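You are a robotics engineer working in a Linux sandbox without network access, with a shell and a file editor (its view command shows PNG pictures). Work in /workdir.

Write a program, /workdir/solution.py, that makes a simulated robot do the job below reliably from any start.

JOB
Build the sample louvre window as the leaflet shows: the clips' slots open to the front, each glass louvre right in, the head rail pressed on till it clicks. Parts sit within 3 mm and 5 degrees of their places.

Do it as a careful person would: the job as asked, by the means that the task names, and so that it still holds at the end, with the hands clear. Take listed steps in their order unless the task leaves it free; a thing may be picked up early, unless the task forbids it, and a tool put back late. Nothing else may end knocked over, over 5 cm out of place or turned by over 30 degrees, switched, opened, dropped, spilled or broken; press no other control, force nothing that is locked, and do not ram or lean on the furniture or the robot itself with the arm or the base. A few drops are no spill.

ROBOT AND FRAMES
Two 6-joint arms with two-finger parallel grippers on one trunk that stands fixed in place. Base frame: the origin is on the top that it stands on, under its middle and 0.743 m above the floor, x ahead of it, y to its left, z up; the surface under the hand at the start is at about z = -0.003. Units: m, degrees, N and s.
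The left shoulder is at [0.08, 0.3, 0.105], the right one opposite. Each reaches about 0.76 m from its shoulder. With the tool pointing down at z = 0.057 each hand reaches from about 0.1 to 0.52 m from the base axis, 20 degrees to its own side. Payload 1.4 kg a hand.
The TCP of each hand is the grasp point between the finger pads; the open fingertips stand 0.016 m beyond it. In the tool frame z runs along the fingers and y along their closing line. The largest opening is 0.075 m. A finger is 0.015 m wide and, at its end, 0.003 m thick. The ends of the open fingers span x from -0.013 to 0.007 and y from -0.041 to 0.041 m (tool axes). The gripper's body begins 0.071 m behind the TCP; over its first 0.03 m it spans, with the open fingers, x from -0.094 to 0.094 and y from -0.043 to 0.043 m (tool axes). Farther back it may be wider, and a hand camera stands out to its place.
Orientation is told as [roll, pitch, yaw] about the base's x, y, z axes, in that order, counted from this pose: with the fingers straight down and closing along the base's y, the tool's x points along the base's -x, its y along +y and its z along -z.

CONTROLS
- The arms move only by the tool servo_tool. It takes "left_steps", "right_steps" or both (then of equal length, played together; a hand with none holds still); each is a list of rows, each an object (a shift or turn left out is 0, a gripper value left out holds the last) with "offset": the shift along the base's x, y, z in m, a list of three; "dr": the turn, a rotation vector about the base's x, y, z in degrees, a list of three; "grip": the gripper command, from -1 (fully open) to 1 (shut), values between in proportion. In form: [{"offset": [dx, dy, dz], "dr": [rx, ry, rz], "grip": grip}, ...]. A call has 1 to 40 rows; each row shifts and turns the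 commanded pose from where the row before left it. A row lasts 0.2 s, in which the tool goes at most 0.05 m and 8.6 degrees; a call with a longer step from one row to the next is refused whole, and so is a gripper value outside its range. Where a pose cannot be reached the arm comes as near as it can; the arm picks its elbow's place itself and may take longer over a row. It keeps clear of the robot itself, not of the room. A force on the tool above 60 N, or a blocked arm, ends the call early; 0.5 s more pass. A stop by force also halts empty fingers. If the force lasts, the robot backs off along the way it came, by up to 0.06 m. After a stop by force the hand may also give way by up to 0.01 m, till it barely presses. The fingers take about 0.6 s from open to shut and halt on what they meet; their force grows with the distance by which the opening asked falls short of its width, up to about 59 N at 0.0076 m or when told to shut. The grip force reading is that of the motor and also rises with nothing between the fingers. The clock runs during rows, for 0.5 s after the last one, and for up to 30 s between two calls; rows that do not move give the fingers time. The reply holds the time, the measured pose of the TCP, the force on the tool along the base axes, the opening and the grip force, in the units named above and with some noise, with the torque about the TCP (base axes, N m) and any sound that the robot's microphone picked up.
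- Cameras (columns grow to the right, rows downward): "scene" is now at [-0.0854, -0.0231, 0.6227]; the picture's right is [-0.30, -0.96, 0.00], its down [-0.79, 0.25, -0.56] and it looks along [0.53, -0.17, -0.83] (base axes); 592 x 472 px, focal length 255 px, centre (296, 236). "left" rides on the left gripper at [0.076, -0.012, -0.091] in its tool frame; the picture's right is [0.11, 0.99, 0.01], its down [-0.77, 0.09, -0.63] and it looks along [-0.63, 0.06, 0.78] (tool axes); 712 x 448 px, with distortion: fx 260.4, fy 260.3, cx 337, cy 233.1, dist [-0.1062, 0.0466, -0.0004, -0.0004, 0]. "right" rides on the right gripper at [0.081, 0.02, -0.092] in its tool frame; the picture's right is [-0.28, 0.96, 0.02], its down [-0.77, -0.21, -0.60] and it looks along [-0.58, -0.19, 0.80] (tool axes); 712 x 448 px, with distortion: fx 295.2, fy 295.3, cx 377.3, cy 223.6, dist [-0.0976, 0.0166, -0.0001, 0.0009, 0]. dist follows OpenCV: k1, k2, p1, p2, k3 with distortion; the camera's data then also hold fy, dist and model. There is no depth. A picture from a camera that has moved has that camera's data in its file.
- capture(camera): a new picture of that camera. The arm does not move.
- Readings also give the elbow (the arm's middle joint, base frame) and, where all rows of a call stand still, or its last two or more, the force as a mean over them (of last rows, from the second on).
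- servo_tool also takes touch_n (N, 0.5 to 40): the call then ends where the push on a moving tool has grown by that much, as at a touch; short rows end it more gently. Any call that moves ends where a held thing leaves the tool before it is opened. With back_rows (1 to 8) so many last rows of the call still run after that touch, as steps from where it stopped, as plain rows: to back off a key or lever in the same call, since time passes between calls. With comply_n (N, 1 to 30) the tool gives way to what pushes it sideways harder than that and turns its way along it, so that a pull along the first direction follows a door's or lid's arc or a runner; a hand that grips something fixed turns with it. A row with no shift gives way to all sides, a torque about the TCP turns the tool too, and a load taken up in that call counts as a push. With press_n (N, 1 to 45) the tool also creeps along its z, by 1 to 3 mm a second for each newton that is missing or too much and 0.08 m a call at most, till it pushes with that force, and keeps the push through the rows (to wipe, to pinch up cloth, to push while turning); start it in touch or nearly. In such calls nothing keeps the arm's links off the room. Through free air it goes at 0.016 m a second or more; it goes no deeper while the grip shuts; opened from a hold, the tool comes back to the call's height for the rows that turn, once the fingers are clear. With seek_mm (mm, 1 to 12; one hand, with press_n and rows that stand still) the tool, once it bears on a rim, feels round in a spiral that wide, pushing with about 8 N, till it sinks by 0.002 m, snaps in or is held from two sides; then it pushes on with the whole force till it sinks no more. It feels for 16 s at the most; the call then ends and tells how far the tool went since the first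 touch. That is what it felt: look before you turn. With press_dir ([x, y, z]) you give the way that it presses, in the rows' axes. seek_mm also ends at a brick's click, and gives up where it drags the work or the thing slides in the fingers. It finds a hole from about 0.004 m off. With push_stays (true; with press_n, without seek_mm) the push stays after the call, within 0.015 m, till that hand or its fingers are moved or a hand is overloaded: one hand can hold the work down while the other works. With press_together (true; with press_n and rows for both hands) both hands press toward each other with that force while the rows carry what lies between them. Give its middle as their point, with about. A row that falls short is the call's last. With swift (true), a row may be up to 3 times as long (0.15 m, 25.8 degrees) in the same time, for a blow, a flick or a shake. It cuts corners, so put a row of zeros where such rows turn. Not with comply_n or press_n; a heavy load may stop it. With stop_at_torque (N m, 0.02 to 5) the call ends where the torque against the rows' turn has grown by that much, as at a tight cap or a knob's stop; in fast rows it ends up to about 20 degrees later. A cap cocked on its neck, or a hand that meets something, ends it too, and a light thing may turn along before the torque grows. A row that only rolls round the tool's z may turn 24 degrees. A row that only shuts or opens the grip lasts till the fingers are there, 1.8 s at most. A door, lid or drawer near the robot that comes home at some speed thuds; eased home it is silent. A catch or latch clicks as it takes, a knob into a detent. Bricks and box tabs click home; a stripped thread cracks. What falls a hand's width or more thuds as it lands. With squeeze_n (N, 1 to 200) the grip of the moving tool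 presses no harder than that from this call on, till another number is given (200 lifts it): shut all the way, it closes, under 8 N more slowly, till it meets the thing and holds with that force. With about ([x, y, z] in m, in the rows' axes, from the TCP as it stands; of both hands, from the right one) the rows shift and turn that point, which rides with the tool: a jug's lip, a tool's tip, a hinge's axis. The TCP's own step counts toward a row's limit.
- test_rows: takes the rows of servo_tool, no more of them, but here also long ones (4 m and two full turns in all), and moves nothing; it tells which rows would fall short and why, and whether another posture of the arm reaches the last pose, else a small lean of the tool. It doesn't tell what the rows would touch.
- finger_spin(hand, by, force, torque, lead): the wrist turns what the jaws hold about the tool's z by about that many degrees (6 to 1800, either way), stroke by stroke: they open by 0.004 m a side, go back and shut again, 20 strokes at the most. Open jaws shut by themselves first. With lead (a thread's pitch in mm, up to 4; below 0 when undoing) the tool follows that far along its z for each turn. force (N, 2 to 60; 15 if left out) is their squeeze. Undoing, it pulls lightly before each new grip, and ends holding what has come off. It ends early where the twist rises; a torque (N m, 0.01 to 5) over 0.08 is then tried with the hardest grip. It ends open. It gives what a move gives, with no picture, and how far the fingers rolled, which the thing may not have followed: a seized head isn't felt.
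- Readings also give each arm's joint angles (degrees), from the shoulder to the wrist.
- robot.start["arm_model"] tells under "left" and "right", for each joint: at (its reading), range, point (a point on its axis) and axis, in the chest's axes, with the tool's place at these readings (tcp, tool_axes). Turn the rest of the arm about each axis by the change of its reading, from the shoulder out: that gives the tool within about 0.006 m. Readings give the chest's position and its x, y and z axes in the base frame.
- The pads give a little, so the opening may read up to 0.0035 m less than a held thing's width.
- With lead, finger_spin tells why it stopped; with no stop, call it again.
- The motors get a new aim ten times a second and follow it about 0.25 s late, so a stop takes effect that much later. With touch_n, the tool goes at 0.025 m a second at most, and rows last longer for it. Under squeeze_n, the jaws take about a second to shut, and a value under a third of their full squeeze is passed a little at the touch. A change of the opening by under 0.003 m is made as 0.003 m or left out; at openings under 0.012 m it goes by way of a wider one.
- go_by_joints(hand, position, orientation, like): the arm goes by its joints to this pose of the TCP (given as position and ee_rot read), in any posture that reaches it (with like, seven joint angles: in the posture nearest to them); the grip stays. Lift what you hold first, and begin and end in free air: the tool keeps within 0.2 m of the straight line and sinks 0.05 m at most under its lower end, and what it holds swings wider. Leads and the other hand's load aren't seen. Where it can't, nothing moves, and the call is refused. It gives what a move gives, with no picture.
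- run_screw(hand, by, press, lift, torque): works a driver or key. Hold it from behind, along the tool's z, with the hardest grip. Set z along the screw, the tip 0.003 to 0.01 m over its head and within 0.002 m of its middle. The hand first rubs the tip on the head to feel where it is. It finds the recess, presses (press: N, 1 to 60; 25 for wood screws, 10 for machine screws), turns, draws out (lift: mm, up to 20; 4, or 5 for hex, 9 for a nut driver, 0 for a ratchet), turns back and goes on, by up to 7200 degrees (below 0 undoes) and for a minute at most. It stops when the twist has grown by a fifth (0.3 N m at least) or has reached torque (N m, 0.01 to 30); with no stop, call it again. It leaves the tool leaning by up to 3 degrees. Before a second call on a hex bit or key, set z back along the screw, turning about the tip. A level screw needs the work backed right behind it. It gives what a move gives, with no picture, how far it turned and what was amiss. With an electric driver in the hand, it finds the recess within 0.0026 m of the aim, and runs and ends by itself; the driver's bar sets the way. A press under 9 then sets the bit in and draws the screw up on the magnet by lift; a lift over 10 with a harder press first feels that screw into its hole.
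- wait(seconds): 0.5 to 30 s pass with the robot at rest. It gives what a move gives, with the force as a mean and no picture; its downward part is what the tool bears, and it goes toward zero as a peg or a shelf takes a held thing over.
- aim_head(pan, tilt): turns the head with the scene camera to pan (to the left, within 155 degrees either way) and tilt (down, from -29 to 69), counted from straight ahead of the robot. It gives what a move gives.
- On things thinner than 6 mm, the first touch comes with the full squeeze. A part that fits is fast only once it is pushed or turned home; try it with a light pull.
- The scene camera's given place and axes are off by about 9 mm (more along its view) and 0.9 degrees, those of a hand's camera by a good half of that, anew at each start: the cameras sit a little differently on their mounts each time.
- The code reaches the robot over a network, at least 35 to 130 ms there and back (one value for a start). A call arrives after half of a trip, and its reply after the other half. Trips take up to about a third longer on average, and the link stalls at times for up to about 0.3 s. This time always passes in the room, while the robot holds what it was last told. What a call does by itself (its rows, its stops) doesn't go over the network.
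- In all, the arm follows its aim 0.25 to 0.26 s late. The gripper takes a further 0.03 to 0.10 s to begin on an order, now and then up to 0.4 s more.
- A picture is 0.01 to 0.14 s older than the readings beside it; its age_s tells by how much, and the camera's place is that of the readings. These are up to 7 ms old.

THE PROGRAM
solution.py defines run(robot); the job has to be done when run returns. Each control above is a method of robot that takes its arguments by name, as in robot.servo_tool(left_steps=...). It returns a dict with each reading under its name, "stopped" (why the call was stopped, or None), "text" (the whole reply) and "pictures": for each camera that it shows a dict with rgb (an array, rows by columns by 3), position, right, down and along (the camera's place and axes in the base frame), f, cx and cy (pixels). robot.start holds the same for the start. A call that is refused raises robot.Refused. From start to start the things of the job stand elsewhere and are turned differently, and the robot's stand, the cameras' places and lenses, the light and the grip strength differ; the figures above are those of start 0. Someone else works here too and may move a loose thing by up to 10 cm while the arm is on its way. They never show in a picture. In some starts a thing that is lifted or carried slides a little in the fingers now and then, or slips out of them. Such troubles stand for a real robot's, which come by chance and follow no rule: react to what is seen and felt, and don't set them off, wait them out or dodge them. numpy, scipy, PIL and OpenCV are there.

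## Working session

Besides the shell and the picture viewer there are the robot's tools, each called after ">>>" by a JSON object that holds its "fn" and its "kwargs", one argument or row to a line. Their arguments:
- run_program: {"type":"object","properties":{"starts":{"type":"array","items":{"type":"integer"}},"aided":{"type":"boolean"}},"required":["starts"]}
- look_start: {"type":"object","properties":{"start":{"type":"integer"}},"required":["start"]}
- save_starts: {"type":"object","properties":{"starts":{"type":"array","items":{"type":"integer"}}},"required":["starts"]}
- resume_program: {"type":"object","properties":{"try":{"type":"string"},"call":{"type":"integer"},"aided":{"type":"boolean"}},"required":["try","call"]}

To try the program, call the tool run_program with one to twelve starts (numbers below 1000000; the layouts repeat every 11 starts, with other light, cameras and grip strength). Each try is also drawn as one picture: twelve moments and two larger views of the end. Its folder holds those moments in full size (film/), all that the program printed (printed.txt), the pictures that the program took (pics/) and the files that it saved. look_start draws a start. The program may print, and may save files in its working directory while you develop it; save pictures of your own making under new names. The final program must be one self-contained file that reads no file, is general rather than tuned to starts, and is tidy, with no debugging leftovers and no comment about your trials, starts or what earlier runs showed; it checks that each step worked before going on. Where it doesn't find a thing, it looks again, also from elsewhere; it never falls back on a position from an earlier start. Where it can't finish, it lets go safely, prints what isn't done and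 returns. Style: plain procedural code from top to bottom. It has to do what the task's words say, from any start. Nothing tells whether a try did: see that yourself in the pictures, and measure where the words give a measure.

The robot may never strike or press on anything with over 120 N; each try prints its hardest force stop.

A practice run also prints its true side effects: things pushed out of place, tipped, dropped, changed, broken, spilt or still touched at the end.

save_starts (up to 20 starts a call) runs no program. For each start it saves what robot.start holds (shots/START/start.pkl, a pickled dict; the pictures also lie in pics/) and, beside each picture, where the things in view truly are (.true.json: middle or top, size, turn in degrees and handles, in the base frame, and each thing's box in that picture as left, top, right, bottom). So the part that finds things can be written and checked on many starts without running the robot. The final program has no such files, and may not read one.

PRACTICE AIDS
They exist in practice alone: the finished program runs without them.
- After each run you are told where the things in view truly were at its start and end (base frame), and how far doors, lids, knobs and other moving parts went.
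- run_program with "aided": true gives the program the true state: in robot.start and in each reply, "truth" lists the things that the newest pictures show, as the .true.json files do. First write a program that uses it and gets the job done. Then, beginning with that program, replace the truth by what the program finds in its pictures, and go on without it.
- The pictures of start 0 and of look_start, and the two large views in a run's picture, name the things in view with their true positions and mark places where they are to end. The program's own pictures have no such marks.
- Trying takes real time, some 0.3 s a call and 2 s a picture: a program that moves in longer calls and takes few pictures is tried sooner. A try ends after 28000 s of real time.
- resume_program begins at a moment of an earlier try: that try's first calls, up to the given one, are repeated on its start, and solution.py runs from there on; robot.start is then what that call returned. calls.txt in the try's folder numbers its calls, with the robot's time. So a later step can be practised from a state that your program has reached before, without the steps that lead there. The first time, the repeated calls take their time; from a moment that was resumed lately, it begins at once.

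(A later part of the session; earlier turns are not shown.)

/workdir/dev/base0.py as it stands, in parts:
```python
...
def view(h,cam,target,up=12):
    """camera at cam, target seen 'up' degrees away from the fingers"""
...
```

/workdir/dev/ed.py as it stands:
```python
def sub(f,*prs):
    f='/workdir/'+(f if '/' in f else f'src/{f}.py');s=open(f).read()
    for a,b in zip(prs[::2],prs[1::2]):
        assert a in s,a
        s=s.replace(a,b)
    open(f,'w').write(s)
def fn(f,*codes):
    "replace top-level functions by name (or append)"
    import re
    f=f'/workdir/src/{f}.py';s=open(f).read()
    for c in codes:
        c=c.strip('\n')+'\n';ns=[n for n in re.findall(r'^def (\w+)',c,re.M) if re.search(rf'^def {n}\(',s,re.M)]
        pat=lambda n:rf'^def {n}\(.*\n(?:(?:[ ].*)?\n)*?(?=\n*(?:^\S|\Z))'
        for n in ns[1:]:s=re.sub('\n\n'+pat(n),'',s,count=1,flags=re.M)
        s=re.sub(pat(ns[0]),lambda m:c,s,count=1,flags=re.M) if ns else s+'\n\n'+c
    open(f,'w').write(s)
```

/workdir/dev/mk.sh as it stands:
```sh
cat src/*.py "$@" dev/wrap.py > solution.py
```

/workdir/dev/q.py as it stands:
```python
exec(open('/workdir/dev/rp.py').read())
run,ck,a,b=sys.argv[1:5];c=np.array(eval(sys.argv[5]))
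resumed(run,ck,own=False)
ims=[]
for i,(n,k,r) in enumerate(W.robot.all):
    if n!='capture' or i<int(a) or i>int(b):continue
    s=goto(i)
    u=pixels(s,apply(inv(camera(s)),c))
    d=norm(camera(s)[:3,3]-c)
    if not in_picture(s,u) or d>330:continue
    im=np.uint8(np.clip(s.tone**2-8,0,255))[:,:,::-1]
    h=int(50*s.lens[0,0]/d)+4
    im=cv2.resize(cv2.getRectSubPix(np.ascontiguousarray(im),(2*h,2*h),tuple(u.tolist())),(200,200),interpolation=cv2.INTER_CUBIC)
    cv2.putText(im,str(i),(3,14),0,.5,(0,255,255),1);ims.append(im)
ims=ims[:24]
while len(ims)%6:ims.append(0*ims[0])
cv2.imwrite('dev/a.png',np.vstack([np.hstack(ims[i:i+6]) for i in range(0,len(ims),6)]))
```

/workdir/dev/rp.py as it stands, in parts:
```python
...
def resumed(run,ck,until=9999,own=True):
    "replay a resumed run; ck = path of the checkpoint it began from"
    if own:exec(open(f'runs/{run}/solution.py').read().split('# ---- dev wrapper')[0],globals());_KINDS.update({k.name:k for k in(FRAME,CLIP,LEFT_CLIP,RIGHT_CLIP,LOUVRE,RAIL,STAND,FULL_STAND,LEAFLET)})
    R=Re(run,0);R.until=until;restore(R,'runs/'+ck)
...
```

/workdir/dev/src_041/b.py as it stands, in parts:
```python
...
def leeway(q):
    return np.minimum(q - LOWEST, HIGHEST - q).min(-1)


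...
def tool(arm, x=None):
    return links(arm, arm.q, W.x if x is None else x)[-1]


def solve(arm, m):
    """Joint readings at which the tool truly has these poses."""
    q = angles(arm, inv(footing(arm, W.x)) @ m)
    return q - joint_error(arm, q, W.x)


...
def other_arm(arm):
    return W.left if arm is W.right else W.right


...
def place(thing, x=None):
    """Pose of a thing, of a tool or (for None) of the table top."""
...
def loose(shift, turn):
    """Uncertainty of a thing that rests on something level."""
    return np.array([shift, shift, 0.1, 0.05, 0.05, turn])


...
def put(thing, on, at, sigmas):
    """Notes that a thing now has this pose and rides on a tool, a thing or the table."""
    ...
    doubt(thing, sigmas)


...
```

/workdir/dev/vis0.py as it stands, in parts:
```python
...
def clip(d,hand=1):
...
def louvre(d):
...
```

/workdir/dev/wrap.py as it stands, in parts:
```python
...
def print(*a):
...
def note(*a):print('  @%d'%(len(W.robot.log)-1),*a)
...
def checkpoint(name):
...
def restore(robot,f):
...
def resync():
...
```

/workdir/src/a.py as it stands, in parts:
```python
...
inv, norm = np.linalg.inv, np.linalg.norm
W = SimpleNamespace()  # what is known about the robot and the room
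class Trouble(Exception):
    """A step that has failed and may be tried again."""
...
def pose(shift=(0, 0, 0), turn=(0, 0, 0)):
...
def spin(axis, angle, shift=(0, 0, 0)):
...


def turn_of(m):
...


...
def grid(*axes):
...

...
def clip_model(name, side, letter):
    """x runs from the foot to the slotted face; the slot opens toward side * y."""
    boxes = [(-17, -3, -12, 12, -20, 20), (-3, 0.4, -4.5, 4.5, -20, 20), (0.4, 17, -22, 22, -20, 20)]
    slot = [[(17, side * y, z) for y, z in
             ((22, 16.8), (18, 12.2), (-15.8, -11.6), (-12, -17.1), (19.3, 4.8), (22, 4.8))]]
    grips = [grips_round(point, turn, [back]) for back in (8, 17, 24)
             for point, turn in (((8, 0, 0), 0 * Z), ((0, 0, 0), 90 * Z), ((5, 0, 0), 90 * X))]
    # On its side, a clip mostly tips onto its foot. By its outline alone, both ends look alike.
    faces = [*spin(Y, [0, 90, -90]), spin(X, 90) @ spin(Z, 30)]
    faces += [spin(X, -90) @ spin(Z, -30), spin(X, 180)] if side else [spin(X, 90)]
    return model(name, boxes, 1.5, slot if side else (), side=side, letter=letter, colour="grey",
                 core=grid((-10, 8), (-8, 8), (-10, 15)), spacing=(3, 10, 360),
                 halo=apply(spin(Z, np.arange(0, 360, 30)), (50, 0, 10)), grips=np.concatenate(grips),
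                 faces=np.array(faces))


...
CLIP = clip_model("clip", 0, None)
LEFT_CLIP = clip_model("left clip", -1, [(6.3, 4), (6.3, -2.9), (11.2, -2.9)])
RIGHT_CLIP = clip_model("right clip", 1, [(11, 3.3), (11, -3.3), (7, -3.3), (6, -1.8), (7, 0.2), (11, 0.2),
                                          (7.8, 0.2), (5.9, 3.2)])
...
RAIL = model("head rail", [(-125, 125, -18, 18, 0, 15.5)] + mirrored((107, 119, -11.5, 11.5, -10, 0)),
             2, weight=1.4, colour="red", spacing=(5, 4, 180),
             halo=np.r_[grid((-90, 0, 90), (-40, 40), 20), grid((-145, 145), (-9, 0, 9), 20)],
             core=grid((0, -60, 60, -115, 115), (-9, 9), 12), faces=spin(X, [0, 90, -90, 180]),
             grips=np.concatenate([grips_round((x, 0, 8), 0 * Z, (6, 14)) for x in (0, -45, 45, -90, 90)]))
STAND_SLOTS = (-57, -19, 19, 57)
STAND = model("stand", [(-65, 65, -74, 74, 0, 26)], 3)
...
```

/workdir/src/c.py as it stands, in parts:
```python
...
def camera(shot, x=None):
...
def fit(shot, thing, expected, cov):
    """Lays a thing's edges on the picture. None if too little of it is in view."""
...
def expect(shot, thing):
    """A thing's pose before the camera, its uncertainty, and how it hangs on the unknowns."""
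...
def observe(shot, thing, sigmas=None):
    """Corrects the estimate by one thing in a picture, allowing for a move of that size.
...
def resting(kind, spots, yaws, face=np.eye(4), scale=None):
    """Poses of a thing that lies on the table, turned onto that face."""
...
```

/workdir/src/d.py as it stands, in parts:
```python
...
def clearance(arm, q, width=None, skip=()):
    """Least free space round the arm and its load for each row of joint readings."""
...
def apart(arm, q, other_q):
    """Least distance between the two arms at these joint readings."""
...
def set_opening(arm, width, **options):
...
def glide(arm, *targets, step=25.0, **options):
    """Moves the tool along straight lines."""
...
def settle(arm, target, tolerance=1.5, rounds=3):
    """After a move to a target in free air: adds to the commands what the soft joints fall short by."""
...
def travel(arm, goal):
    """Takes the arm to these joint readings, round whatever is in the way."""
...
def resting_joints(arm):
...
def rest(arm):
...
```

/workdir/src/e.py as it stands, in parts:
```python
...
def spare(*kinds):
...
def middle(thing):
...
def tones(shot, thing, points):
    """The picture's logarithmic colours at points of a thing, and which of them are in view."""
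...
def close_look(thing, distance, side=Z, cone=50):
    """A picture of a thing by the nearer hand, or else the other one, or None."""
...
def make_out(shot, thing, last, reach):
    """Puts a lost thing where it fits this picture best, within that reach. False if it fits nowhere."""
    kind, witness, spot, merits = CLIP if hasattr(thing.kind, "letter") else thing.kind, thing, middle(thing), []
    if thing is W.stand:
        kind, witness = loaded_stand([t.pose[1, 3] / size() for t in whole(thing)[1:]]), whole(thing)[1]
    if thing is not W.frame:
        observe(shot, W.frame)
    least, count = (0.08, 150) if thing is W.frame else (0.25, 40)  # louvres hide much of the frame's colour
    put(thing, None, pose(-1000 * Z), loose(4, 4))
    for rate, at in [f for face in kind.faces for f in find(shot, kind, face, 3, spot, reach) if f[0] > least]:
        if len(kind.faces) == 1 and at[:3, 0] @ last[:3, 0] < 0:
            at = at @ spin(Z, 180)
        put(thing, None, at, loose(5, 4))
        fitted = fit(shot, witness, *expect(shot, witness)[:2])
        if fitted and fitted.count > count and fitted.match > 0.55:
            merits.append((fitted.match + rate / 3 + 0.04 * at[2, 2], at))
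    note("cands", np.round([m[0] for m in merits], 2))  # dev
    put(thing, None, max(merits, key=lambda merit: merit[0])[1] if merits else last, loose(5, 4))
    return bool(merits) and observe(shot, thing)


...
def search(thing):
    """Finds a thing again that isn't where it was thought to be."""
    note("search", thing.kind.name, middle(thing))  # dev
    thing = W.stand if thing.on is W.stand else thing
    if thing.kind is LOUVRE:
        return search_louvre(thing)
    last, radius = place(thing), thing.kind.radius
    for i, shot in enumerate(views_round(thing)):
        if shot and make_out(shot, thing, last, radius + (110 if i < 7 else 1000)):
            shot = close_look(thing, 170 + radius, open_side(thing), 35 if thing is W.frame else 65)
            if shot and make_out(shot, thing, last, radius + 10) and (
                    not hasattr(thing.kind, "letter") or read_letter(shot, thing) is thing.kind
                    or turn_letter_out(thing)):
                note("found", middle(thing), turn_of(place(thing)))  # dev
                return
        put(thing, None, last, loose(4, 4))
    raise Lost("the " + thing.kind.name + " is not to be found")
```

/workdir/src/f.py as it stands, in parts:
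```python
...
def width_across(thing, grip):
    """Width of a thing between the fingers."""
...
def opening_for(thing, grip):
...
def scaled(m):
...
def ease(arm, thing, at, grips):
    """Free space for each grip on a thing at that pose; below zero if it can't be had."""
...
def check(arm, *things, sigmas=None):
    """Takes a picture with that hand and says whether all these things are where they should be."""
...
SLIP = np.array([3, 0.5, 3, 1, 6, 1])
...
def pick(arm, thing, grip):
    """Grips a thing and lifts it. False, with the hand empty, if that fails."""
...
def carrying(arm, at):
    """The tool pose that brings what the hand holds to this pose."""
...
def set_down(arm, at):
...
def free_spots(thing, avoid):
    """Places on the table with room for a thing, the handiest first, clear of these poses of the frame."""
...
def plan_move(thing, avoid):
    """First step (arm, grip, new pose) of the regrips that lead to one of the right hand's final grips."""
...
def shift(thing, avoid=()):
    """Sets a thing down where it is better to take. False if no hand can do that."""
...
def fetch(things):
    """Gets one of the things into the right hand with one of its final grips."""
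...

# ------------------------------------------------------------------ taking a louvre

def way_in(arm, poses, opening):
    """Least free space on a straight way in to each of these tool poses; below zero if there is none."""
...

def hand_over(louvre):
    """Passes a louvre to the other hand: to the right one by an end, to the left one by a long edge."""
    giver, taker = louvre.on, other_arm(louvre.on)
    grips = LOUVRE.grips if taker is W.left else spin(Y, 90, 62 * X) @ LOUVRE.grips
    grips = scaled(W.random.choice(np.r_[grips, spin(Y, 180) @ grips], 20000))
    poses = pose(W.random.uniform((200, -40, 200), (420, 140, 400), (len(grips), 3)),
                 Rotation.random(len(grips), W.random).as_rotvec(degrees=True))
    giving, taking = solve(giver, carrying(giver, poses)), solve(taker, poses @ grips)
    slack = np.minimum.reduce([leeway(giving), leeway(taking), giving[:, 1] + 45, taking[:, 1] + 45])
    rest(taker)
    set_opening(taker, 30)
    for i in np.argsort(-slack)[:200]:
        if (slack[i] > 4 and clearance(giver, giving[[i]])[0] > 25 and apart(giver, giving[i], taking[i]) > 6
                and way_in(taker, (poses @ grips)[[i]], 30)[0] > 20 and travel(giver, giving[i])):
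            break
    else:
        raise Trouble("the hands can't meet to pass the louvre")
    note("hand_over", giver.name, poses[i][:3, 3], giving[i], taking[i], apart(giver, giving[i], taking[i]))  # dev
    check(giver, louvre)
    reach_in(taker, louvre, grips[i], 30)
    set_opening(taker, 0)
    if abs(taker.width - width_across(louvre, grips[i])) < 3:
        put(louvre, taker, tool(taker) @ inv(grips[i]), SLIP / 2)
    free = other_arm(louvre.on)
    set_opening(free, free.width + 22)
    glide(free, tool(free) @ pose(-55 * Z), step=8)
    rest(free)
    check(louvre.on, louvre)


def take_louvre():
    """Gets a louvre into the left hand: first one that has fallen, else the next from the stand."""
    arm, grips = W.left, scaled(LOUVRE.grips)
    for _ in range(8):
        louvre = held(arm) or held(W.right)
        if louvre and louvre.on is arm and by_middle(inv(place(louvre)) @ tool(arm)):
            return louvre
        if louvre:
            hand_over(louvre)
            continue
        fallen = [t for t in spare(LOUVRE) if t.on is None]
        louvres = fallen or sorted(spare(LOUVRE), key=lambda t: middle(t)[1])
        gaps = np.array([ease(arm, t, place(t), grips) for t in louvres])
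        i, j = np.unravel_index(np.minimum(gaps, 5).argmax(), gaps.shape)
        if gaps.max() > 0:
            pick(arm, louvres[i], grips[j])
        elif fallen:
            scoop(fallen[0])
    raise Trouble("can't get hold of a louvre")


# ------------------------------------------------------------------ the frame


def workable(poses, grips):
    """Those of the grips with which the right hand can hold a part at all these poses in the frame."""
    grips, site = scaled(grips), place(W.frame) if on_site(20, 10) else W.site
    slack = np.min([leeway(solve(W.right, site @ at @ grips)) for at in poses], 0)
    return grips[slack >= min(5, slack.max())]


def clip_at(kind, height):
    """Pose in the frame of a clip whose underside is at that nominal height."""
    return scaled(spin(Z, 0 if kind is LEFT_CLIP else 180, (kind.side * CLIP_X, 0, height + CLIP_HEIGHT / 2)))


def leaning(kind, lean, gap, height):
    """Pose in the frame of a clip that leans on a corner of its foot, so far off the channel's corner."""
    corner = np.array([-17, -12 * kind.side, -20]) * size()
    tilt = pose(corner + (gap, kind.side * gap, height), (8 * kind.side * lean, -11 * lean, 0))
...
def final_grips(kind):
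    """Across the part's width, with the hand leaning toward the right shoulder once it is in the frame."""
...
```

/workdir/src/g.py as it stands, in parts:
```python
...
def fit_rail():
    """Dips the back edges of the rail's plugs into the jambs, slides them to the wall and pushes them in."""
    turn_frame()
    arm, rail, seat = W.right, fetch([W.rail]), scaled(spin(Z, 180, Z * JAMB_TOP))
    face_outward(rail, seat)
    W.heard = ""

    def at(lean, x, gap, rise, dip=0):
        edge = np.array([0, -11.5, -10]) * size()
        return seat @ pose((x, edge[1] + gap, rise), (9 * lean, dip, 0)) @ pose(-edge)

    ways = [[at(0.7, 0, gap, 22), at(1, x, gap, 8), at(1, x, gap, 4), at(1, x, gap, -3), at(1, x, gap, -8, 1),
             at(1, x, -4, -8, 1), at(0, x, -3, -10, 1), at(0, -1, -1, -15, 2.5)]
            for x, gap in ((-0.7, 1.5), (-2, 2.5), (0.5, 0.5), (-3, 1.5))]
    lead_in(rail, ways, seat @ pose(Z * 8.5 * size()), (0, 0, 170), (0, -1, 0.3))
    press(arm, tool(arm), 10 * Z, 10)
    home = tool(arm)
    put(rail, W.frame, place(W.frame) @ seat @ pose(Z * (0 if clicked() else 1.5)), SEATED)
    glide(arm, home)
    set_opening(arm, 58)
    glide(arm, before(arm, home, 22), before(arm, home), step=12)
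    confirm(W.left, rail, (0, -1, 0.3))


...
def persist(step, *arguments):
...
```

View /workdir/dev/a.png

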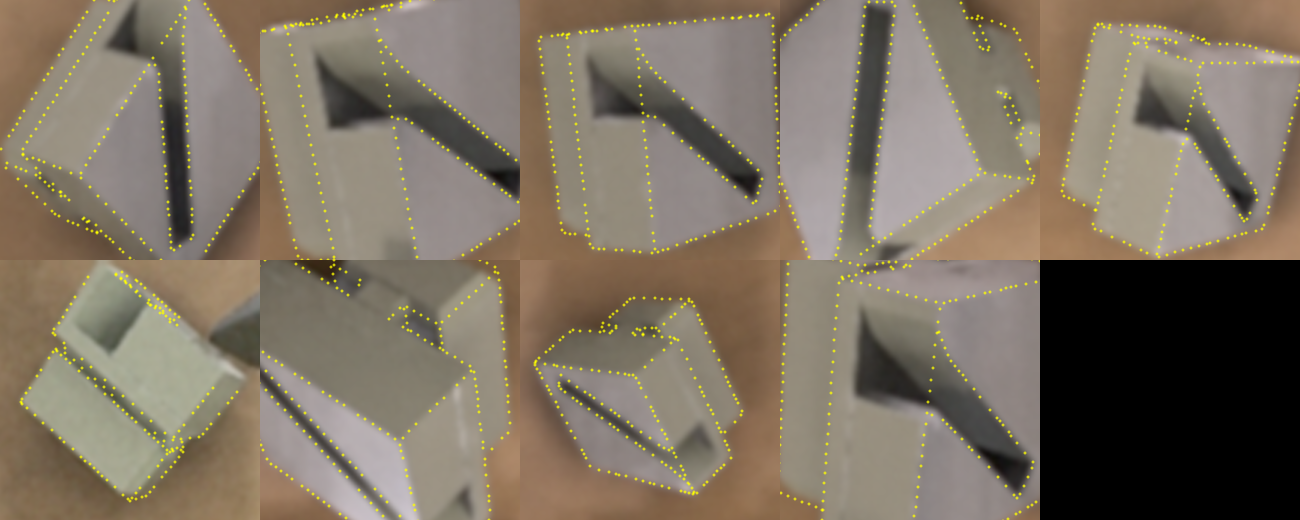

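```bash
cd /workdir && python - <<'EOF'
import sys;sys.path.insert(0,'dev')
from ed import *
sub('a','''    # On its side, a clip mostly tips onto its foot. By its outline alone, both ends look alike.
    faces = [*spin(Y, [0, 90, -90]), spin(X, 90) @ spin(Z, 30)]
    faces += [spin(X, -90) @ spin(Z, -30), spin(X, 180)] if side else [spin(X, 90)]
''','''    faces = np.r_[spin(Y, [0, 90, -90, 180]), spin(X, [90, -90]) @ spin(Z, [30, -30])]  # on a side, it tips back
''','faces=np.array(faces))','faces=faces)')
fn('e','''
def letter_fits(shot, clip):
    """How well an L and an R fit the top of a clip; middling if that is out of view."""
    points, fits = grid(np.arange(3.5, 14, 0.5), np.arange(-6, 6.6, 0.5), 20), []
    tone, seen = tones(shot, clip, points)
    level = np.c_[points[:, :2], np.ones(len(points))]
    ink = level @ np.linalg.lstsq(level, tone[:, 1], rcond=None)[0] - tone[:, 1]
    if not seen.all() or ink.std() < 0.02:
        return [0.15 if seen.all() else 0.4] * 2
    blur = 0.4 + 0.5 * norm(camera(shot)[:3, 3] - middle(clip)) / shot.lens[0, 0]
    for kind in (LEFT_CLIP, RIGHT_CLIP):
        stroke = np.linspace(kind.letter[:-1], kind.letter[1:], 15).reshape(-1, 2)
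        gaps = (cdist(points[:, :2] + d, stroke).min(1) for d in grid((-0.7, 0, 0.7), (-0.7, 0, 0.7)))
        fits.append(max(np.corrcoef(ink, np.exp(-(gap / blur) ** 2 / 2))[0, 1] for gap in gaps))
    note("letter", np.round(fits, 2))  # dev
    return fits


def read_letter(shot, clip):
    """The kind of a clip by the letter on its top, or None if that can't be read."""
    left, right = letter_fits(shot, clip)
    if max(left, right) > 0.72 and abs(left - right) > 0.17:
        return LEFT_CLIP if left > right else RIGHT_CLIP
    return None
''','''
def turn_letter_out(clip, shot):
    """Settles by its letter, or else its slot, which way round a clip lies. False if it is another clip."""
    lead = 0
    for side in np.array([Z, -Z, X, Z + Y, -Z - Y, X]) @ place(clip)[:3, :3].T:
        for sign in (1, -1) if shot and observe(shot, clip, loose(3, 3)) else ():
            if read_letter(shot, clip):
                return read_letter(shot, clip) is clip.kind
            fitted = fit(shot, clip, *expect(shot, clip)[:2])
            lead += sign * ((fitted.match if fitted else 0.5) + max(letter_fits(shot, clip)) / 3)
            clip.pose = clip.pose @ spin(X, 180)
        note("lead", lead)  # dev
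        if abs(lead) > 0.25:
            break
        shot = close_look(clip, 190, side * (1, 1, 0) + Z, 35 + 25 * abs(side[2]))
    clip.pose = clip.pose @ spin(X, 180 * (lead < 0))
    return True
''')
sub('e','''    kind, witness, spot, merits = CLIP if hasattr(thing.kind, "letter") else thing.kind, thing, middle(thing), []''',
'''    kind, witness, spot, merits = thing.kind, thing, middle(thing), []''',
'''(
                    not hasattr(thing.kind, "letter") or read_letter(shot, thing) is thing.kind
                    or turn_letter_out(thing)):''','''(
                    not hasattr(thing.kind, "letter") or turn_letter_out(thing, shot)):''')
EOF
cat > dev/t5.py <<'EOF'


def run(robot):
    restore(robot,'/workdir/runs/041_start59/ck_G2.pkl')
    resync()
    arm=W.right
    for a in W.arms:a.width=robot.start[a.name+'_width']*1e3;a.trim*=0
    t=spare(LEFT_CLIP)[0]
    search(t)
    checkpoint('found')
    for k in range(2):
        if place(t)[2,2]<.9:
            shift(t);search(t)
    persist(fit_clip,LEFT_CLIP,3)
EOF
sh dev/mk.sh dev/t5.py; sed -n '456,459p' runs/046_start59/calls.txt | cut -c1-100;  head -3 runs/046_start59/calls.txt | cut -c1-100
```

```text
456 865.5 s capture
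457 866.8 s servo_tool
458 868.3 s servo_tool
459 868.4 s capture
1 3.0 s servo_tool
2 5.1 s servo_tool
3 8.1 s servo_tool
```

>>> {"fn": "resume_program", "kwargs": {
  "try": "046_start59",
  "call": 460
}}

```text
start 59: the program ran to its end; ended at 965 s after 47 calls; force stops 0; side effects: none; picture: runs/047_start59/film.png
truly, at the start (base frame, m): louvre frame middle [0.426, -0.136, 0.106], turned -148.0 degrees; left blade clip middle [0.116, -0.092, 0.02], turned -83.0 degrees; right blade clip middle [0.424, -0.289, 0.02], turned 97.0 degrees; glass louvre middle [0.33, 0.216, 0.045], turned 124.0 degrees; left blade clip middle [0.198, 0.036, 0.02], turned -73.0 degrees; right blade clip middle [0.489, -0.412, 0.02], turned -38.0 degrees; glass louvre middle [0.297, 0.193, 0.045], turned 124.0 degrees; left blade clip middle [0.238, -0.051, 0.02], turned -46.0 degrees; right blade clip middle [0.584, -0.377, 0.02], turned -58.0 degrees; glass louvre middle [0.264, 0.17, 0.045], turned 124.0 degrees; left blade clip middle [0.366, -0.002, 0.02], turned 127.0 degrees; right blade clip middle [0.544, -0.475, 0.02], turned -73.0 degrees; glass louvre middle [0.23, 0.147, 0.045], turned 124.0 degrees; head rail middle [0.661, -0.315, 0.012], turned 97.0 degrees; blade stand middle [0.28, 0.181, 0.013], turned 124.0 degrees; leaflet middle [0.378, -0.553, 0.131], turned 125.0 degrees
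truly, at the end (base frame, m): louvre frame middle [0.344, -0.162, 0.106], turned -155.0 degrees; left blade clip middle [0.444, -0.116, 0.097], turned -155.0 degrees; right blade clip middle [0.245, -0.209, 0.054], turned -157.0 degrees; glass louvre middle [0.339, -0.148, 0.06], turned -155.0 degrees; left blade clip middle [0.444, -0.116, 0.054], turned -155.0 degrees; right blade clip middle [0.244, -0.208, 0.097], turned -155.0 degrees; glass louvre middle [0.339, -0.147, 0.102], turned -155.0 degrees; left blade clip middle [0.444, -0.116, 0.139], turned -155.0 degrees; right blade clip middle [0.584, -0.377, 0.02], turned -58.0 degrees; glass louvre middle [0.339, -0.148, 0.145], turned -155.0 degrees; left blade clip middle [0.443, -0.115, 0.181], turned -155.0 degrees; right blade clip middle [0.245, -0.208, 0.139], turned -157.0 degrees; glass louvre middle [0.23, 0.147, 0.045], turned 124.0 degrees; head rail middle [0.661, -0.315, 0.012], turned 97.0 degrees; blade stand middle [0.28, 0.181, 0.013], turned 124.0 degrees
```

```bash
cd /workdir && grep -v "^   #" runs/047_start59/out.txt | grep -v "cands \[\]" | grep -v "letter\|lower" | cut -c1-130 | head -70
```

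```text
  @0 search left clip [370.26   0.29  22.55]
  @2 cands [0.95 0.79]
  @4 cands [1.04 0.98]
  @4 found [346.28  60.92  22.48] [  0.02  -0.01 150.7 ]
  @4 CHECKPOINT found
  @4 shift left clip 98 left [346.28  60.92  22.48] [200.  20.] -120.00000000000001
  @9 picked left clip 35.3 [ 1.72  0.91 -0.7   0.53 -0.04 -0.11]
  @11 grip [ 0.84 -0.06 -0.81  0.13 -0.13 -0.31]
  @26 picked left clip 46.199999999999996 [-0.39  0.57  0.03 -0.11 -0.39  0.13]
  @28 grip [-0.77 -0.02  0.85 -0.03 -0.07 -0.42]
  @38 nearest [ 0.04  0.2  -1.08 -0.04 -0.22 -0.1 ]
  @41 proud left clip [  0.44   1.08 -10.11  -0.21  -0.03   0.21]
  @46 seated left clip [-0.17 -0.08 -0.14  0.12  0.19 -0.04]
cpu 15 real 119 calls 48
```

```bash
cd /workdir && cat > dev/t5.py <<'EOF'


def lay(t,face):
    grips=scaled(t.kind.grips);best=(0,)
    for arm in W.arms:
        now=ease(arm,t,place(t),grips)
        for spot in free_spots(t,())[:3]:
            for at in resting(t.kind,spot,np.arange(0,360,20),face):
                g=np.minimum(now,ease(arm,t,at,grips))
                if g.max()>best[0]:best=(g.max(),arm,grips[g.argmax()],at)
    _,arm,grip,at=best
    print('LAY',arm.name,at[:3,3],turn_of(at))
    pick(arm,t,grip);set_down(arm,at);rest(arm)
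    put(t,None,resting(t.kind,middle(t)[:2]+30,130),loose(4,4))
    search(t)
def run(robot):
    restore(robot,'/workdir/runs/041_start59/ck_G2.pkl')
    resync()
    t=spare(LEFT_CLIP)[0]
    for k in (1,5,2,3):lay(t,t.kind.faces[k])
    checkpoint('found')
    persist(fit_clip,LEFT_CLIP,3)
EOF
sh dev/mk.sh dev/t5.py
```

```text
(no output)
```

>>> {"fn": "resume_program", "kwargs": {
  "try": "041_start59",
  "call": 378
}}

```text
start 59: the program ran to its end; ended at 729 s after 0 calls; force stops 0; side effects: none; picture: runs/048_start59/film.png
truly, at the start (base frame, m): louvre frame middle [0.426, -0.136, 0.106], turned -148.0 degrees; left blade clip middle [0.116, -0.092, 0.02], turned -83.0 degrees; right blade clip middle [0.424, -0.289, 0.02], turned 97.0 degrees; glass louvre middle [0.33, 0.216, 0.045], turned 124.0 degrees; left blade clip middle [0.198, 0.036, 0.02], turned -73.0 degrees; right blade clip middle [0.489, -0.412, 0.02], turned -38.0 degrees; glass louvre middle [0.297, 0.193, 0.045], turned 124.0 degrees; left blade clip middle [0.238, -0.051, 0.02], turned -46.0 degrees; right blade clip middle [0.584, -0.377, 0.02], turned -58.0 degrees; glass louvre middle [0.264, 0.17, 0.045], turned 124.0 degrees; left blade clip middle [0.366, -0.002, 0.02], turned 127.0 degrees; right blade clip middle [0.544, -0.475, 0.02], turned -73.0 degrees; glass louvre middle [0.23, 0.147, 0.045], turned 124.0 degrees; head rail middle [0.661, -0.315, 0.012], turned 97.0 degrees; blade stand middle [0.28, 0.181, 0.013], turned 124.0 degrees; leaflet middle [0.378, -0.553, 0.131], turned 125.0 degrees
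truly, at the end (base frame, m): louvre frame middle [0.344, -0.162, 0.106], turned -155.0 degrees; left blade clip middle [0.444, -0.116, 0.097], turned -155.0 degrees; right blade clip middle [0.245, -0.209, 0.054], turned -157.0 degrees; glass louvre middle [0.339, -0.148, 0.06], turned -155.0 degrees; right blade clip middle [0.244, -0.208, 0.097], turned -155.0 degrees; glass louvre middle [0.339, -0.147, 0.102], turned -155.0 degrees; left blade clip middle [0.444, -0.116, 0.139], turned -155.0 degrees; right blade clip middle [0.584, -0.377, 0.02], turned -58.0 degrees; glass louvre middle [0.339, -0.148, 0.145], turned -155.0 degrees; left blade clip middle [0.366, -0.002, 0.02], turned 127.0 degrees; right blade clip middle [0.245, -0.208, 0.139], turned -157.0 degrees; glass louvre middle [0.23, 0.147, 0.045], turned 124.0 degrees; head rail middle [0.661, -0.315, 0.012], turned 97.0 degrees; blade stand middle [0.28, 0.181, 0.013], turned 124.0 degrees; leaflet middle [0.378, -0.553, 0.131], turned 125.0 degrees
```

```bash
cd /workdir && grep -v "^   #" runs/048_start59/out.txt | grep -v "cands \[\]" | grep -v "letter\|lower\|grip\|picked" | cut -c1-130 | head -70
```

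```text
Traceback (most recent call last):
  File "solution.py", line 2103, in run
    try:_run(L)
        ~~~~^^^
  File "solution.py", line 2074, in run
    for k in (1,5,2,3):lay(t,t.kind.faces[k])
                       ~~~^^^^^^^^^^^^^^^^^^^
  File "solution.py", line 2065, in lay
ValueError: not enough values to unpack (expected 4, got 1)

cpu 2 real 2 calls 1
```

```bash
cd /workdir && cat > dev/q2.py <<'EOF'
exec(open('/workdir/dev/rp.py').read())
resumed('046_start59','041_start59/ck_G2.pkl',own=False)
for a in W.arms:a.q=resting_joints(a)
t=spare(LEFT_CLIP)[0] if sys.argv[1]=='c' else W.rail
if t is W.rail:
    for o in spare(LEFT_CLIP,RIGHT_CLIP):put(o,None,pose(-1000*Z),loose(1,1))
rs=np.random.default_rng(1)
for k in range(1,len(t.kind.faces)):
    for spot in ((380,20),(200,-50),(450,-320)):
        yaw=rs.integers(360) if t is not W.rail else rs.integers(0,40)+180*rs.integers(2);put(t,None,resting(t.kind,spot,yaw,t.kind.faces[k]),loose(1,1));o=[];t0=time.time()
        for i in range(7):
            if ease(W.right,t,place(t),final_grips(t.kind)).max()>0:o.append('OK');break
            m=plan_move(t,())
            if not m:o.append('NONE');break
            put(t,None,m[2],loose(1,1));o.append(m[0].name[0]+str(np.argmax(t.kind.faces[:,2,:3]@m[2][2,:3])))
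        print(k,spot,yaw,o,round(time.time()-t0),flush=True)
EOF
(OMP_NUM_THREADS=1 timeout 560 python dev/q2.py c > /tmp/c.txt 2>&1 & OMP_NUM_THREADS=1 timeout 560 python dev/q2.py r > /tmp/r.txt 2>&1; wait); cat /tmp/c.txt /tmp/r.txt
```

```text
1 (380, 20) 170 ['l1', 'l0', 'r0', 'OK'] 10
1 (200, -50) 184 ['r1', 'r0', 'OK'] 12
1 (450, -320) 271 ['r1', 'r0', 'r0', 'OK'] 10
2 (380, 20) 342 ['r2', 'l0', 'OK'] 9
2 (200, -50) 12 ['r2', 'OK'] 6
2 (450, -320) 51 ['r2', 'OK'] 6
3 (380, 20) 296 ['r3', 'l2', 'r2', 'l0', 'OK'] 18
3 (200, -50) 341 ['r3', 'r2', 'OK'] 11
3 (450, -320) 89 ['r3', 'r2', 'r2', 'OK'] 13
4 (380, 20) 112 ['l2', 'r2', 'l0', 'OK'] 14
4 (200, -50) 312 ['r4', 'r0', 'OK'] 11
4 (450, -320) 152 ['r2', 'r2', 'OK'] 10
5 (380, 20) 98 ['r5', 'l2', 'l0', 'OK'] 15
5 (200, -50) 297 ['r5', 'r2', 'OK'] 11
5 (450, -320) 92 ['r2', 'r2', 'OK'] 9
1 (380, 20) 198 ['NONE'] 0
1 (200, -50) 210 ['NONE'] 0
1 (450, -320) 1 ['NONE'] 0
2 (380, 20) 212 ['NONE'] 0
2 (200, -50) 9 ['NONE'] 0
2 (450, -320) 34 ['NONE'] 0
3 (380, 20) 190 ['NONE'] 18
3 (200, -50) 10 ['NONE'] 18
3 (450, -320) 205 ['NONE'] 12
```

```bash
cd /workdir && python - <<'EOF'
import sys;sys.path.insert(0,'dev')
from ed import *
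fn('f','''
def reach_in(arm, thing, grip, opening):
    """Takes the open fingers straight onto a thing, looking twice on the way."""
    set_opening(arm, opening)
    there = travel(arm, solve(arm, place(thing) @ grip @ pose(-55 * Z)))
    for back in (32, 0):
        if not there or not check(arm, thing):
            arm.failed.append(solve(arm, place(thing) @ grip))
            raise Trouble("the hand did not get to the " + thing.kind.name)
        target = place(thing) @ grip @ pose(-back * Z)
        glide(arm, target, step=6)
        settle(arm, target, 1.5, 2)
''','''
def hand_over(thing, grips):
    """Passes a thing to the other hand, which takes it with one of these grips."""
    giver, taker, opening = thing.on, other_arm(thing.on), opening_for(thing, grips[0]) + 2
    grips = W.random.choice(grips, 20000)
    poses = pose(W.random.uniform((200, -40, 200), (420, 140, 400), (len(grips), 3)),
                 Rotation.random(len(grips), W.random).as_rotvec(degrees=True))
    giving, taking = solve(giver, carrying(giver, poses)), solve(taker, poses @ grips)
    slack = np.minimum.reduce([leeway(giving), leeway(taking), giving[:, 1] + 45, taking[:, 1] + 45])
    rest(taker)
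    set_opening(taker, opening)
    for i in np.argsort(-slack)[:200]:
        if (slack[i] > 4 and clearance(giver, giving[[i]])[0] > 25 and apart(giver, giving[i], taking[i]) > 6
                and way_in(taker, (poses @ grips)[[i]], opening)[0] > 20 and travel(giver, giving[i])):
            break
    else:
        raise Trouble("the hands can't meet to pass the " + thing.kind.name)
    note("hand_over", giver.name, poses[i][:3, 3], giving[i], taking[i], apart(giver, giving[i], taking[i]))  # dev
    check(giver, thing)
    reach_in(taker, thing, grips[i], opening)
    set_opening(taker, 0)
    if abs(taker.width - width_across(thing, grips[i])) < 3:
        put(thing, taker, tool(taker) @ inv(grips[i]), SLIP / 2)
    free = other_arm(thing.on)
    set_opening(free, free.width + 22)
    glide(free, tool(free) @ pose(-55 * Z), step=8)
    rest(free)
    check(thing.on, thing)
''')
sub('f','''            hand_over(louvre)
''','''            edges = scaled(spin(Y, 90, 62 * X)) @ grips if louvre.on is arm else grips
            hand_over(louvre, np.r_[edges, spin(Y, 180) @ edges])
''','''    raise Trouble("can't get hold of a louvre")
''','''    raise Trouble("can't get hold of a louvre")


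def take_rail():
    """Gets the head rail into the right hand; if it has fallen over, by way of the left one."""
    rail, ends = W.rail, scaled(RAIL.ends)
    if place(rail)[2, 2] > 0.9 and rail.on is None:
        return fetch([rail])
    for arm in W.arms:
        gaps = ease(arm, rail, place(rail), ends)
        if rail.on is None and gaps.max() > 0:
            pick(arm, rail, ends[gaps.argmax()])
    if rail.on is W.right:
        far_end = (ends[:, 0, 3] * inv(rail.pose)[0, 3] < 0) & (abs(ends[:, 1, 1]) > 0.9) & (ends[:, 2, 2] > 0.3)
        hand_over(rail, ends[far_end])
    if rail.on is W.left:
        hand_over(rail, final_grips(RAIL))
    if rail.on is not W.right:
        raise Trouble("can't get hold of the fallen head rail")
    return rail
''','# ------------------------------------------------------------------ taking a louvre','# ------------------------------------------------------------------ taking a louvre or the head rail')
sub('a','''for x in (0, -45, 45, -90, 90)]))
''','''for x in (0, -45, 45, -90, 90)]),
             ends=np.array([spin(X, roll, (side * 90, 0, 8)) @ spin(Y, -side * tilt) @ spin(Z, flip, -9 * Z) for
                            roll, side, tilt, flip in grid((0, 90, 180, 270), (-1, 1), (40, 25, 55), (0, 180))]))
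''')
sub('g','fetch([W.rail])','take_rail()')
EOF
cat > dev/t5.py <<'EOF'


def run(robot):
    restore(robot,'/workdir/runs/041_start55/ck_G3.pkl')
    resync()
    arm=W.right;t=take_rail();best=(-99,)
    for spot in ((230,-20),(330,20),(200,20),(450,-350),(450,20),(300,-360)):
      for roll in (80,-80,70,-70):
        for z in (45,60,80,100):
            qs=solve(arm,carrying(arm,spin(Z,np.arange(0,360,10),(*spot,z))@spin(X,roll)))
            sc=np.minimum(np.minimum(leeway(qs),clearance(arm,qs)),12)+abs(roll)/20-z/20
            if sc.max()>best[0]:best=(sc.max(),qs[sc.argmax()],spot,roll,z)
    print('DROP',best,travel(arm,best[1]))
    set_opening(arm,70)
    put(t,None,resting(t.kind,middle(t)[:2],130),loose(4,4));W.fallen.append(t)
    glide(arm,tool(arm)@pose(-50*Z),pose(40*Z)@tool(arm)@pose(-50*Z))
    search(W.fallen.pop())
    checkpoint('found')
    persist(fit_rail)
    persist(press_rail_home)
EOF
sh dev/mk.sh dev/t5.py; grep "CHECKPOINT G3" runs/041_start55/out.txt
```

```text
  @481 CHECKPOINT G3
```

```bash
cd /workdir && sed -i 's/(side \* 90, 0, 8)/(side * 78, 0, 8)/' src/a.py && sh dev/mk.sh dev/t5.py
```

```text
(no output)
```

>>> {"fn": "resume_program", "kwargs": {
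  "try": "041_start55",
  "call": 481
}}

```text
start 55: the program ran to its end; ended at 998 s after 65 calls; force stops 0; side effects: none; picture: runs/049_start55/film.png
truly, at the start (base frame, m): louvre frame middle [0.323, -0.165, 0.094], turned -154.0 degrees; left blade clip middle [0.518, -0.406, 0.016], turned -76.0 degrees; right blade clip middle [0.069, -0.081, 0.016], turned 124.0 degrees; glass louvre middle [0.33, 0.125, 0.038], turned 129.0 degrees; left blade clip middle [0.12, -0.133, 0.016], turned 130.0 degrees; right blade clip middle [0.395, -0.431, 0.016], turned -87.0 degrees; glass louvre middle [0.301, 0.102, 0.038], turned 129.0 degrees; left blade clip middle [0.107, 0.095, 0.016], turned -42.0 degrees; right blade clip middle [0.165, -0.047, 0.016], turned -6.0 degrees; glass louvre middle [0.273, 0.079, 0.038], turned 129.0 degrees; left blade clip middle [0.415, -0.51, 0.016], turned 135.0 degrees; right blade clip middle [0.367, -0.327, 0.016], turned 93.0 degrees; glass louvre middle [0.245, 0.056, 0.038], turned 129.0 degrees; head rail middle [0.605, -0.337, 0.009], turned 111.0 degrees; leaflet middle [0.264, -0.601, 0.129], turned 128.0 degrees; blade stand middle [0.287, 0.09, 0.009], turned 129.0 degrees
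truly, at the end (base frame, m): louvre frame middle [0.366, -0.12, 0.094], turned -150.0 degrees; left blade clip middle [0.452, -0.07, 0.161], turned -150.0 degrees; right blade clip middle [0.281, -0.171, 0.085], turned -150.0 degrees; glass louvre middle [0.36, -0.108, 0.052], turned -150.0 degrees; left blade clip middle [0.452, -0.07, 0.123], turned -150.0 degrees; right blade clip middle [0.281, -0.171, 0.161], turned -150.0 degrees; glass louvre middle [0.36, -0.108, 0.09], turned -149.0 degrees; left blade clip middle [0.452, -0.07, 0.085], turned -149.0 degrees; right blade clip middle [0.281, -0.171, 0.123], turned -150.0 degrees; glass louvre middle [0.36, -0.108, 0.128], turned -150.0 degrees; left blade clip middle [0.452, -0.07, 0.046], turned -150.0 degrees; right blade clip middle [0.281, -0.171, 0.046], turned -150.0 degrees; glass louvre middle [0.359, -0.108, 0.167], turned -149.0 degrees; head rail middle [0.366, -0.12, 0.194], turned -150.0 degrees; blade stand middle [0.287, 0.09, 0.009], turned 129.0 degrees; leaflet middle [0.264, -0.601, 0.129], turned 128.0 degrees
```

```bash
cd /workdir && grep -v "^   #" runs/049_start55/out.txt | grep -v "cands \[\]" | grep -v "letter\|lower" | cut -c1-130 | head -70
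```

```text
  @0 shift head rail 92 right [ 605.88 -340.09   11.66] [ 460. -340.] 180.0
  @5 picked head rail 33.9 [ 1.51 -0.16 -0.03  0.38 -0.25  0.17]
  @7 grip [-1.91  0.21 -1.7  -1.69 -0.06  0.83]
  @20 picked head rail 33.9 [ 0.93 -1.26  0.39  0.06 -0.04 -0.19]
  @22 grip [-0.72 -0.18  0.57  0.42 -0.33 -0.48]
DROP (np.float64(13.25), array([ 17.31,  47.04,  82.87,  65.1 , 162.2 ,  26.18]), (450, -350), 70, 45) True
  !! 25 ['the right forearm leant on something, up to 5 N']
  @25 search head rail [ 450.99 -350.12   11.67]
  !! 28 ['the right forearm leant on something, up to 4 N']
  @29 cands [1.06 0.73]
  @31 cands [1.13]
  @31 found [ 433.85 -365.21   11.67] [  0.    -0.   146.68]
  @31 CHECKPOINT found
  @36 picked head rail 33.9 [ 0.17  0.5   1.48  0.11  0.06 -0.09]
  @38 grip [-0.85 -0.22 -1.32  0.57 -0.15 -0.64]
  @48 nearest [-0.06 -0.76  0.58 -0.11 -0.14 -0.21]
  @51 proud head rail [ 0.27 -0.27 -5.26  1.45  0.88 -0.04]
  !! 54 ['snap']
  @54 pressed 12 [ 1.7 -1.1 11.9] [-1.96 -1.63 -4.21 -0.88  1.12  0.17]
  @59 seated head rail [-0.09 -0.11 -0.06  3.78 -0.09  0.27]
  @64 seated head rail [-0.1  -0.4   1.48 -1.12 -0.1  -0.05]
cpu 12 real 188 calls 66
```

```bash
cd /workdir && cat > dev/t5.py <<'EOF'


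def run(robot):
    restore(robot,'/workdir/runs/041_start55/ck_G3.pkl')
    resync()
    arm=W.right
    for k in range(3):
        t=take_rail();best=(-99,)
        for spot in ((230,-20),(200,-100),(180,-50),(450,-350),(500,-300),(300,-360)):
          for roll in (100,-100,110,-110):
            for z in (50,60,70,80,100):
                qs=solve(arm,carrying(arm,spin(Z,np.arange(0,360,10),(*spot,z))@spin(X,roll)))
                sc=np.minimum(np.minimum(leeway(qs),clearance(arm,qs,75)),20)-z/20
                if sc.max()>best[0]:best=(sc.max(),qs[sc.argmax()],spot,roll,z)
        print('DROP',best,travel(arm,best[1]))
        set_opening(arm,75)
        put(t,None,resting(t.kind,middle(t)[:2],130),loose(4,4));W.fallen.append(t)
        glide(arm,pose(20*Z)@tool(arm)@pose(-50*Z),pose(70*Z)@tool(arm)@pose(-50*Z))
        search(W.fallen.pop())
        if place(t)[2,2]<.9:break
    checkpoint('found')
    persist(fit_rail)
    persist(press_rail_home)
EOF
sh dev/mk.sh dev/t5.py
```

```text
(no output)
```

>>> {"fn": "resume_program", "kwargs": {
  "try": "041_start55",
  "call": 481
}}

```text
start 55: the program ran to its end; ended at 1100 s after 89 calls; force stops 0; side effects: none; picture: runs/050_start55/film.png
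truly, at the start (base frame, m): louvre frame middle [0.323, -0.165, 0.094], turned -154.0 degrees; left blade clip middle [0.518, -0.406, 0.016], turned -76.0 degrees; right blade clip middle [0.069, -0.081, 0.016], turned 124.0 degrees; glass louvre middle [0.33, 0.125, 0.038], turned 129.0 degrees; left blade clip middle [0.12, -0.133, 0.016], turned 130.0 degrees; right blade clip middle [0.395, -0.431, 0.016], turned -87.0 degrees; glass louvre middle [0.301, 0.102, 0.038], turned 129.0 degrees; left blade clip middle [0.107, 0.095, 0.016], turned -42.0 degrees; right blade clip middle [0.165, -0.047, 0.016], turned -6.0 degrees; glass louvre middle [0.273, 0.079, 0.038], turned 129.0 degrees; left blade clip middle [0.415, -0.51, 0.016], turned 135.0 degrees; right blade clip middle [0.367, -0.327, 0.016], turned 93.0 degrees; glass louvre middle [0.245, 0.056, 0.038], turned 129.0 degrees; head rail middle [0.605, -0.337, 0.009], turned 111.0 degrees; leaflet middle [0.264, -0.601, 0.129], turned 128.0 degrees; blade stand middle [0.287, 0.09, 0.009], turned 129.0 degrees
truly, at the end (base frame, m): louvre frame middle [0.366, -0.12, 0.094], turned -150.0 degrees; left blade clip middle [0.452, -0.07, 0.161], turned -149.0 degrees; right blade clip middle [0.281, -0.171, 0.085], turned -151.0 degrees; glass louvre middle [0.36, -0.108, 0.052], turned -150.0 degrees; right blade clip middle [0.281, -0.171, 0.161], turned -152.0 degrees; glass louvre middle [0.36, -0.108, 0.09], turned -149.0 degrees; right blade clip middle [0.281, -0.171, 0.123], turned -150.0 degrees; glass louvre middle [0.36, -0.108, 0.128], turned -150.0 degrees; right blade clip middle [0.281, -0.171, 0.046], turned -151.0 degrees; glass louvre middle [0.36, -0.108, 0.167], turned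 -150.0 degrees; head rail middle [0.461, -0.331, 0.012], turned -177.0 degrees; leaflet middle [0.264, -0.601, 0.129], turned 128.0 degrees; blade stand middle [0.287, 0.09, 0.009], turned 129.0 degrees
```

```bash
cd /workdir && grep -v "^   #" runs/050_start55/out.txt | grep -v "cands \[\]" | grep -v "letter\|lower\|grip" | cut -c1-130 | head -70
```

```text
  @0 shift head rail 92 right [ 605.88 -340.09   11.66] [ 460. -340.] 180.0
  @5 picked head rail 33.9 [ 0.47 -0.03 -0.53  0.22  0.01  0.31]
  @20 picked head rail 33.9 [ 0.99 -2.14  0.44 -0.13 -0.35 -0.05]
DROP (np.float64(-16.90672187684163), array([-24.52,  46.66, 128.16, -99.91,  26.96, 108.42]), (500, -300), -100, 100) False
  @24 search head rail [ 468.22 -340.63   11.64]
  @33 cands [0.77]
  @37 cands [0.69]
  @45 cands [0.98]
  @53 cands [0.83 0.8 ]
Traceback (most recent call last):
  File "solution.py", line 2125, in run
    try:_run(L)
        ~~~~^^^
  File "solution.py", line 2094, in run
    search(W.fallen.pop())
    ~~~~~~^^^^^^^^^^^^^^^^
  File "solution.py", line 1254, in search
    raise Lost("the " + thing.kind.name + " is not to be found")
<run_path>.Lost: the head rail is not to be found

cpu 41 real 210 calls 90
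```

```bash
cd /workdir && sed -i 's/h=int(50\*s.lens/h=int(float(sys.argv[6])*s.lens/; s/d>330/d>450/' dev/q.py && python dev/q.py 050_start55 041_start55/ck_G3.pkl 24 56 461,-331,15 140;  sed -n '/@24 search/,/@56/p' runs/050_start55/out.txt | grep -v frame | tr '\n' ';' | tr -s ' ' | cut -c1-900
```

```text
 @24 search head rail [ 468.22 -340.63 11.64]; @25 cands []; @26 cands []; @28 cands []; @30 cands []; @33 cands [0.77]; #33 s head ra92 m0.57 n96 s17; @35 cands []; @37 cands [0.69]; #37 r head ra92 m0.56 n154 s3; @39 cands []; @41 cands []; @43 cands []; @45 cands [0.98]; #45 r head ra92 m0.73 n174 s4; @47 cands []; @49 cands []; @51 cands []; @53 cands [0.83 0.8 ]; #53 r head ra92 m0.69 n154 s0; @55 cands []; @57 cands []; @60 cands []; @62 cands []; @64 cands []; @66 cands []; @68 cands []; @71 cands []; @73 cands []; @75 cands []; @77 cands []; @79 cands []; @81 cands []; @83 cands []; @85 cands []; @87 cands []; @89 cands [];Traceback (most recent call last):; File "solution.py", line 2125, in run; try:_run(L); ~~~~^^^; File "solution.py", line 2094, in run; search(W.fallen.pop()); ~~~~~~^^^^^^^^^^^^^^^^; File "solution.py", line 1254, in search; raise Lost("the " + thing.kind.name
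```

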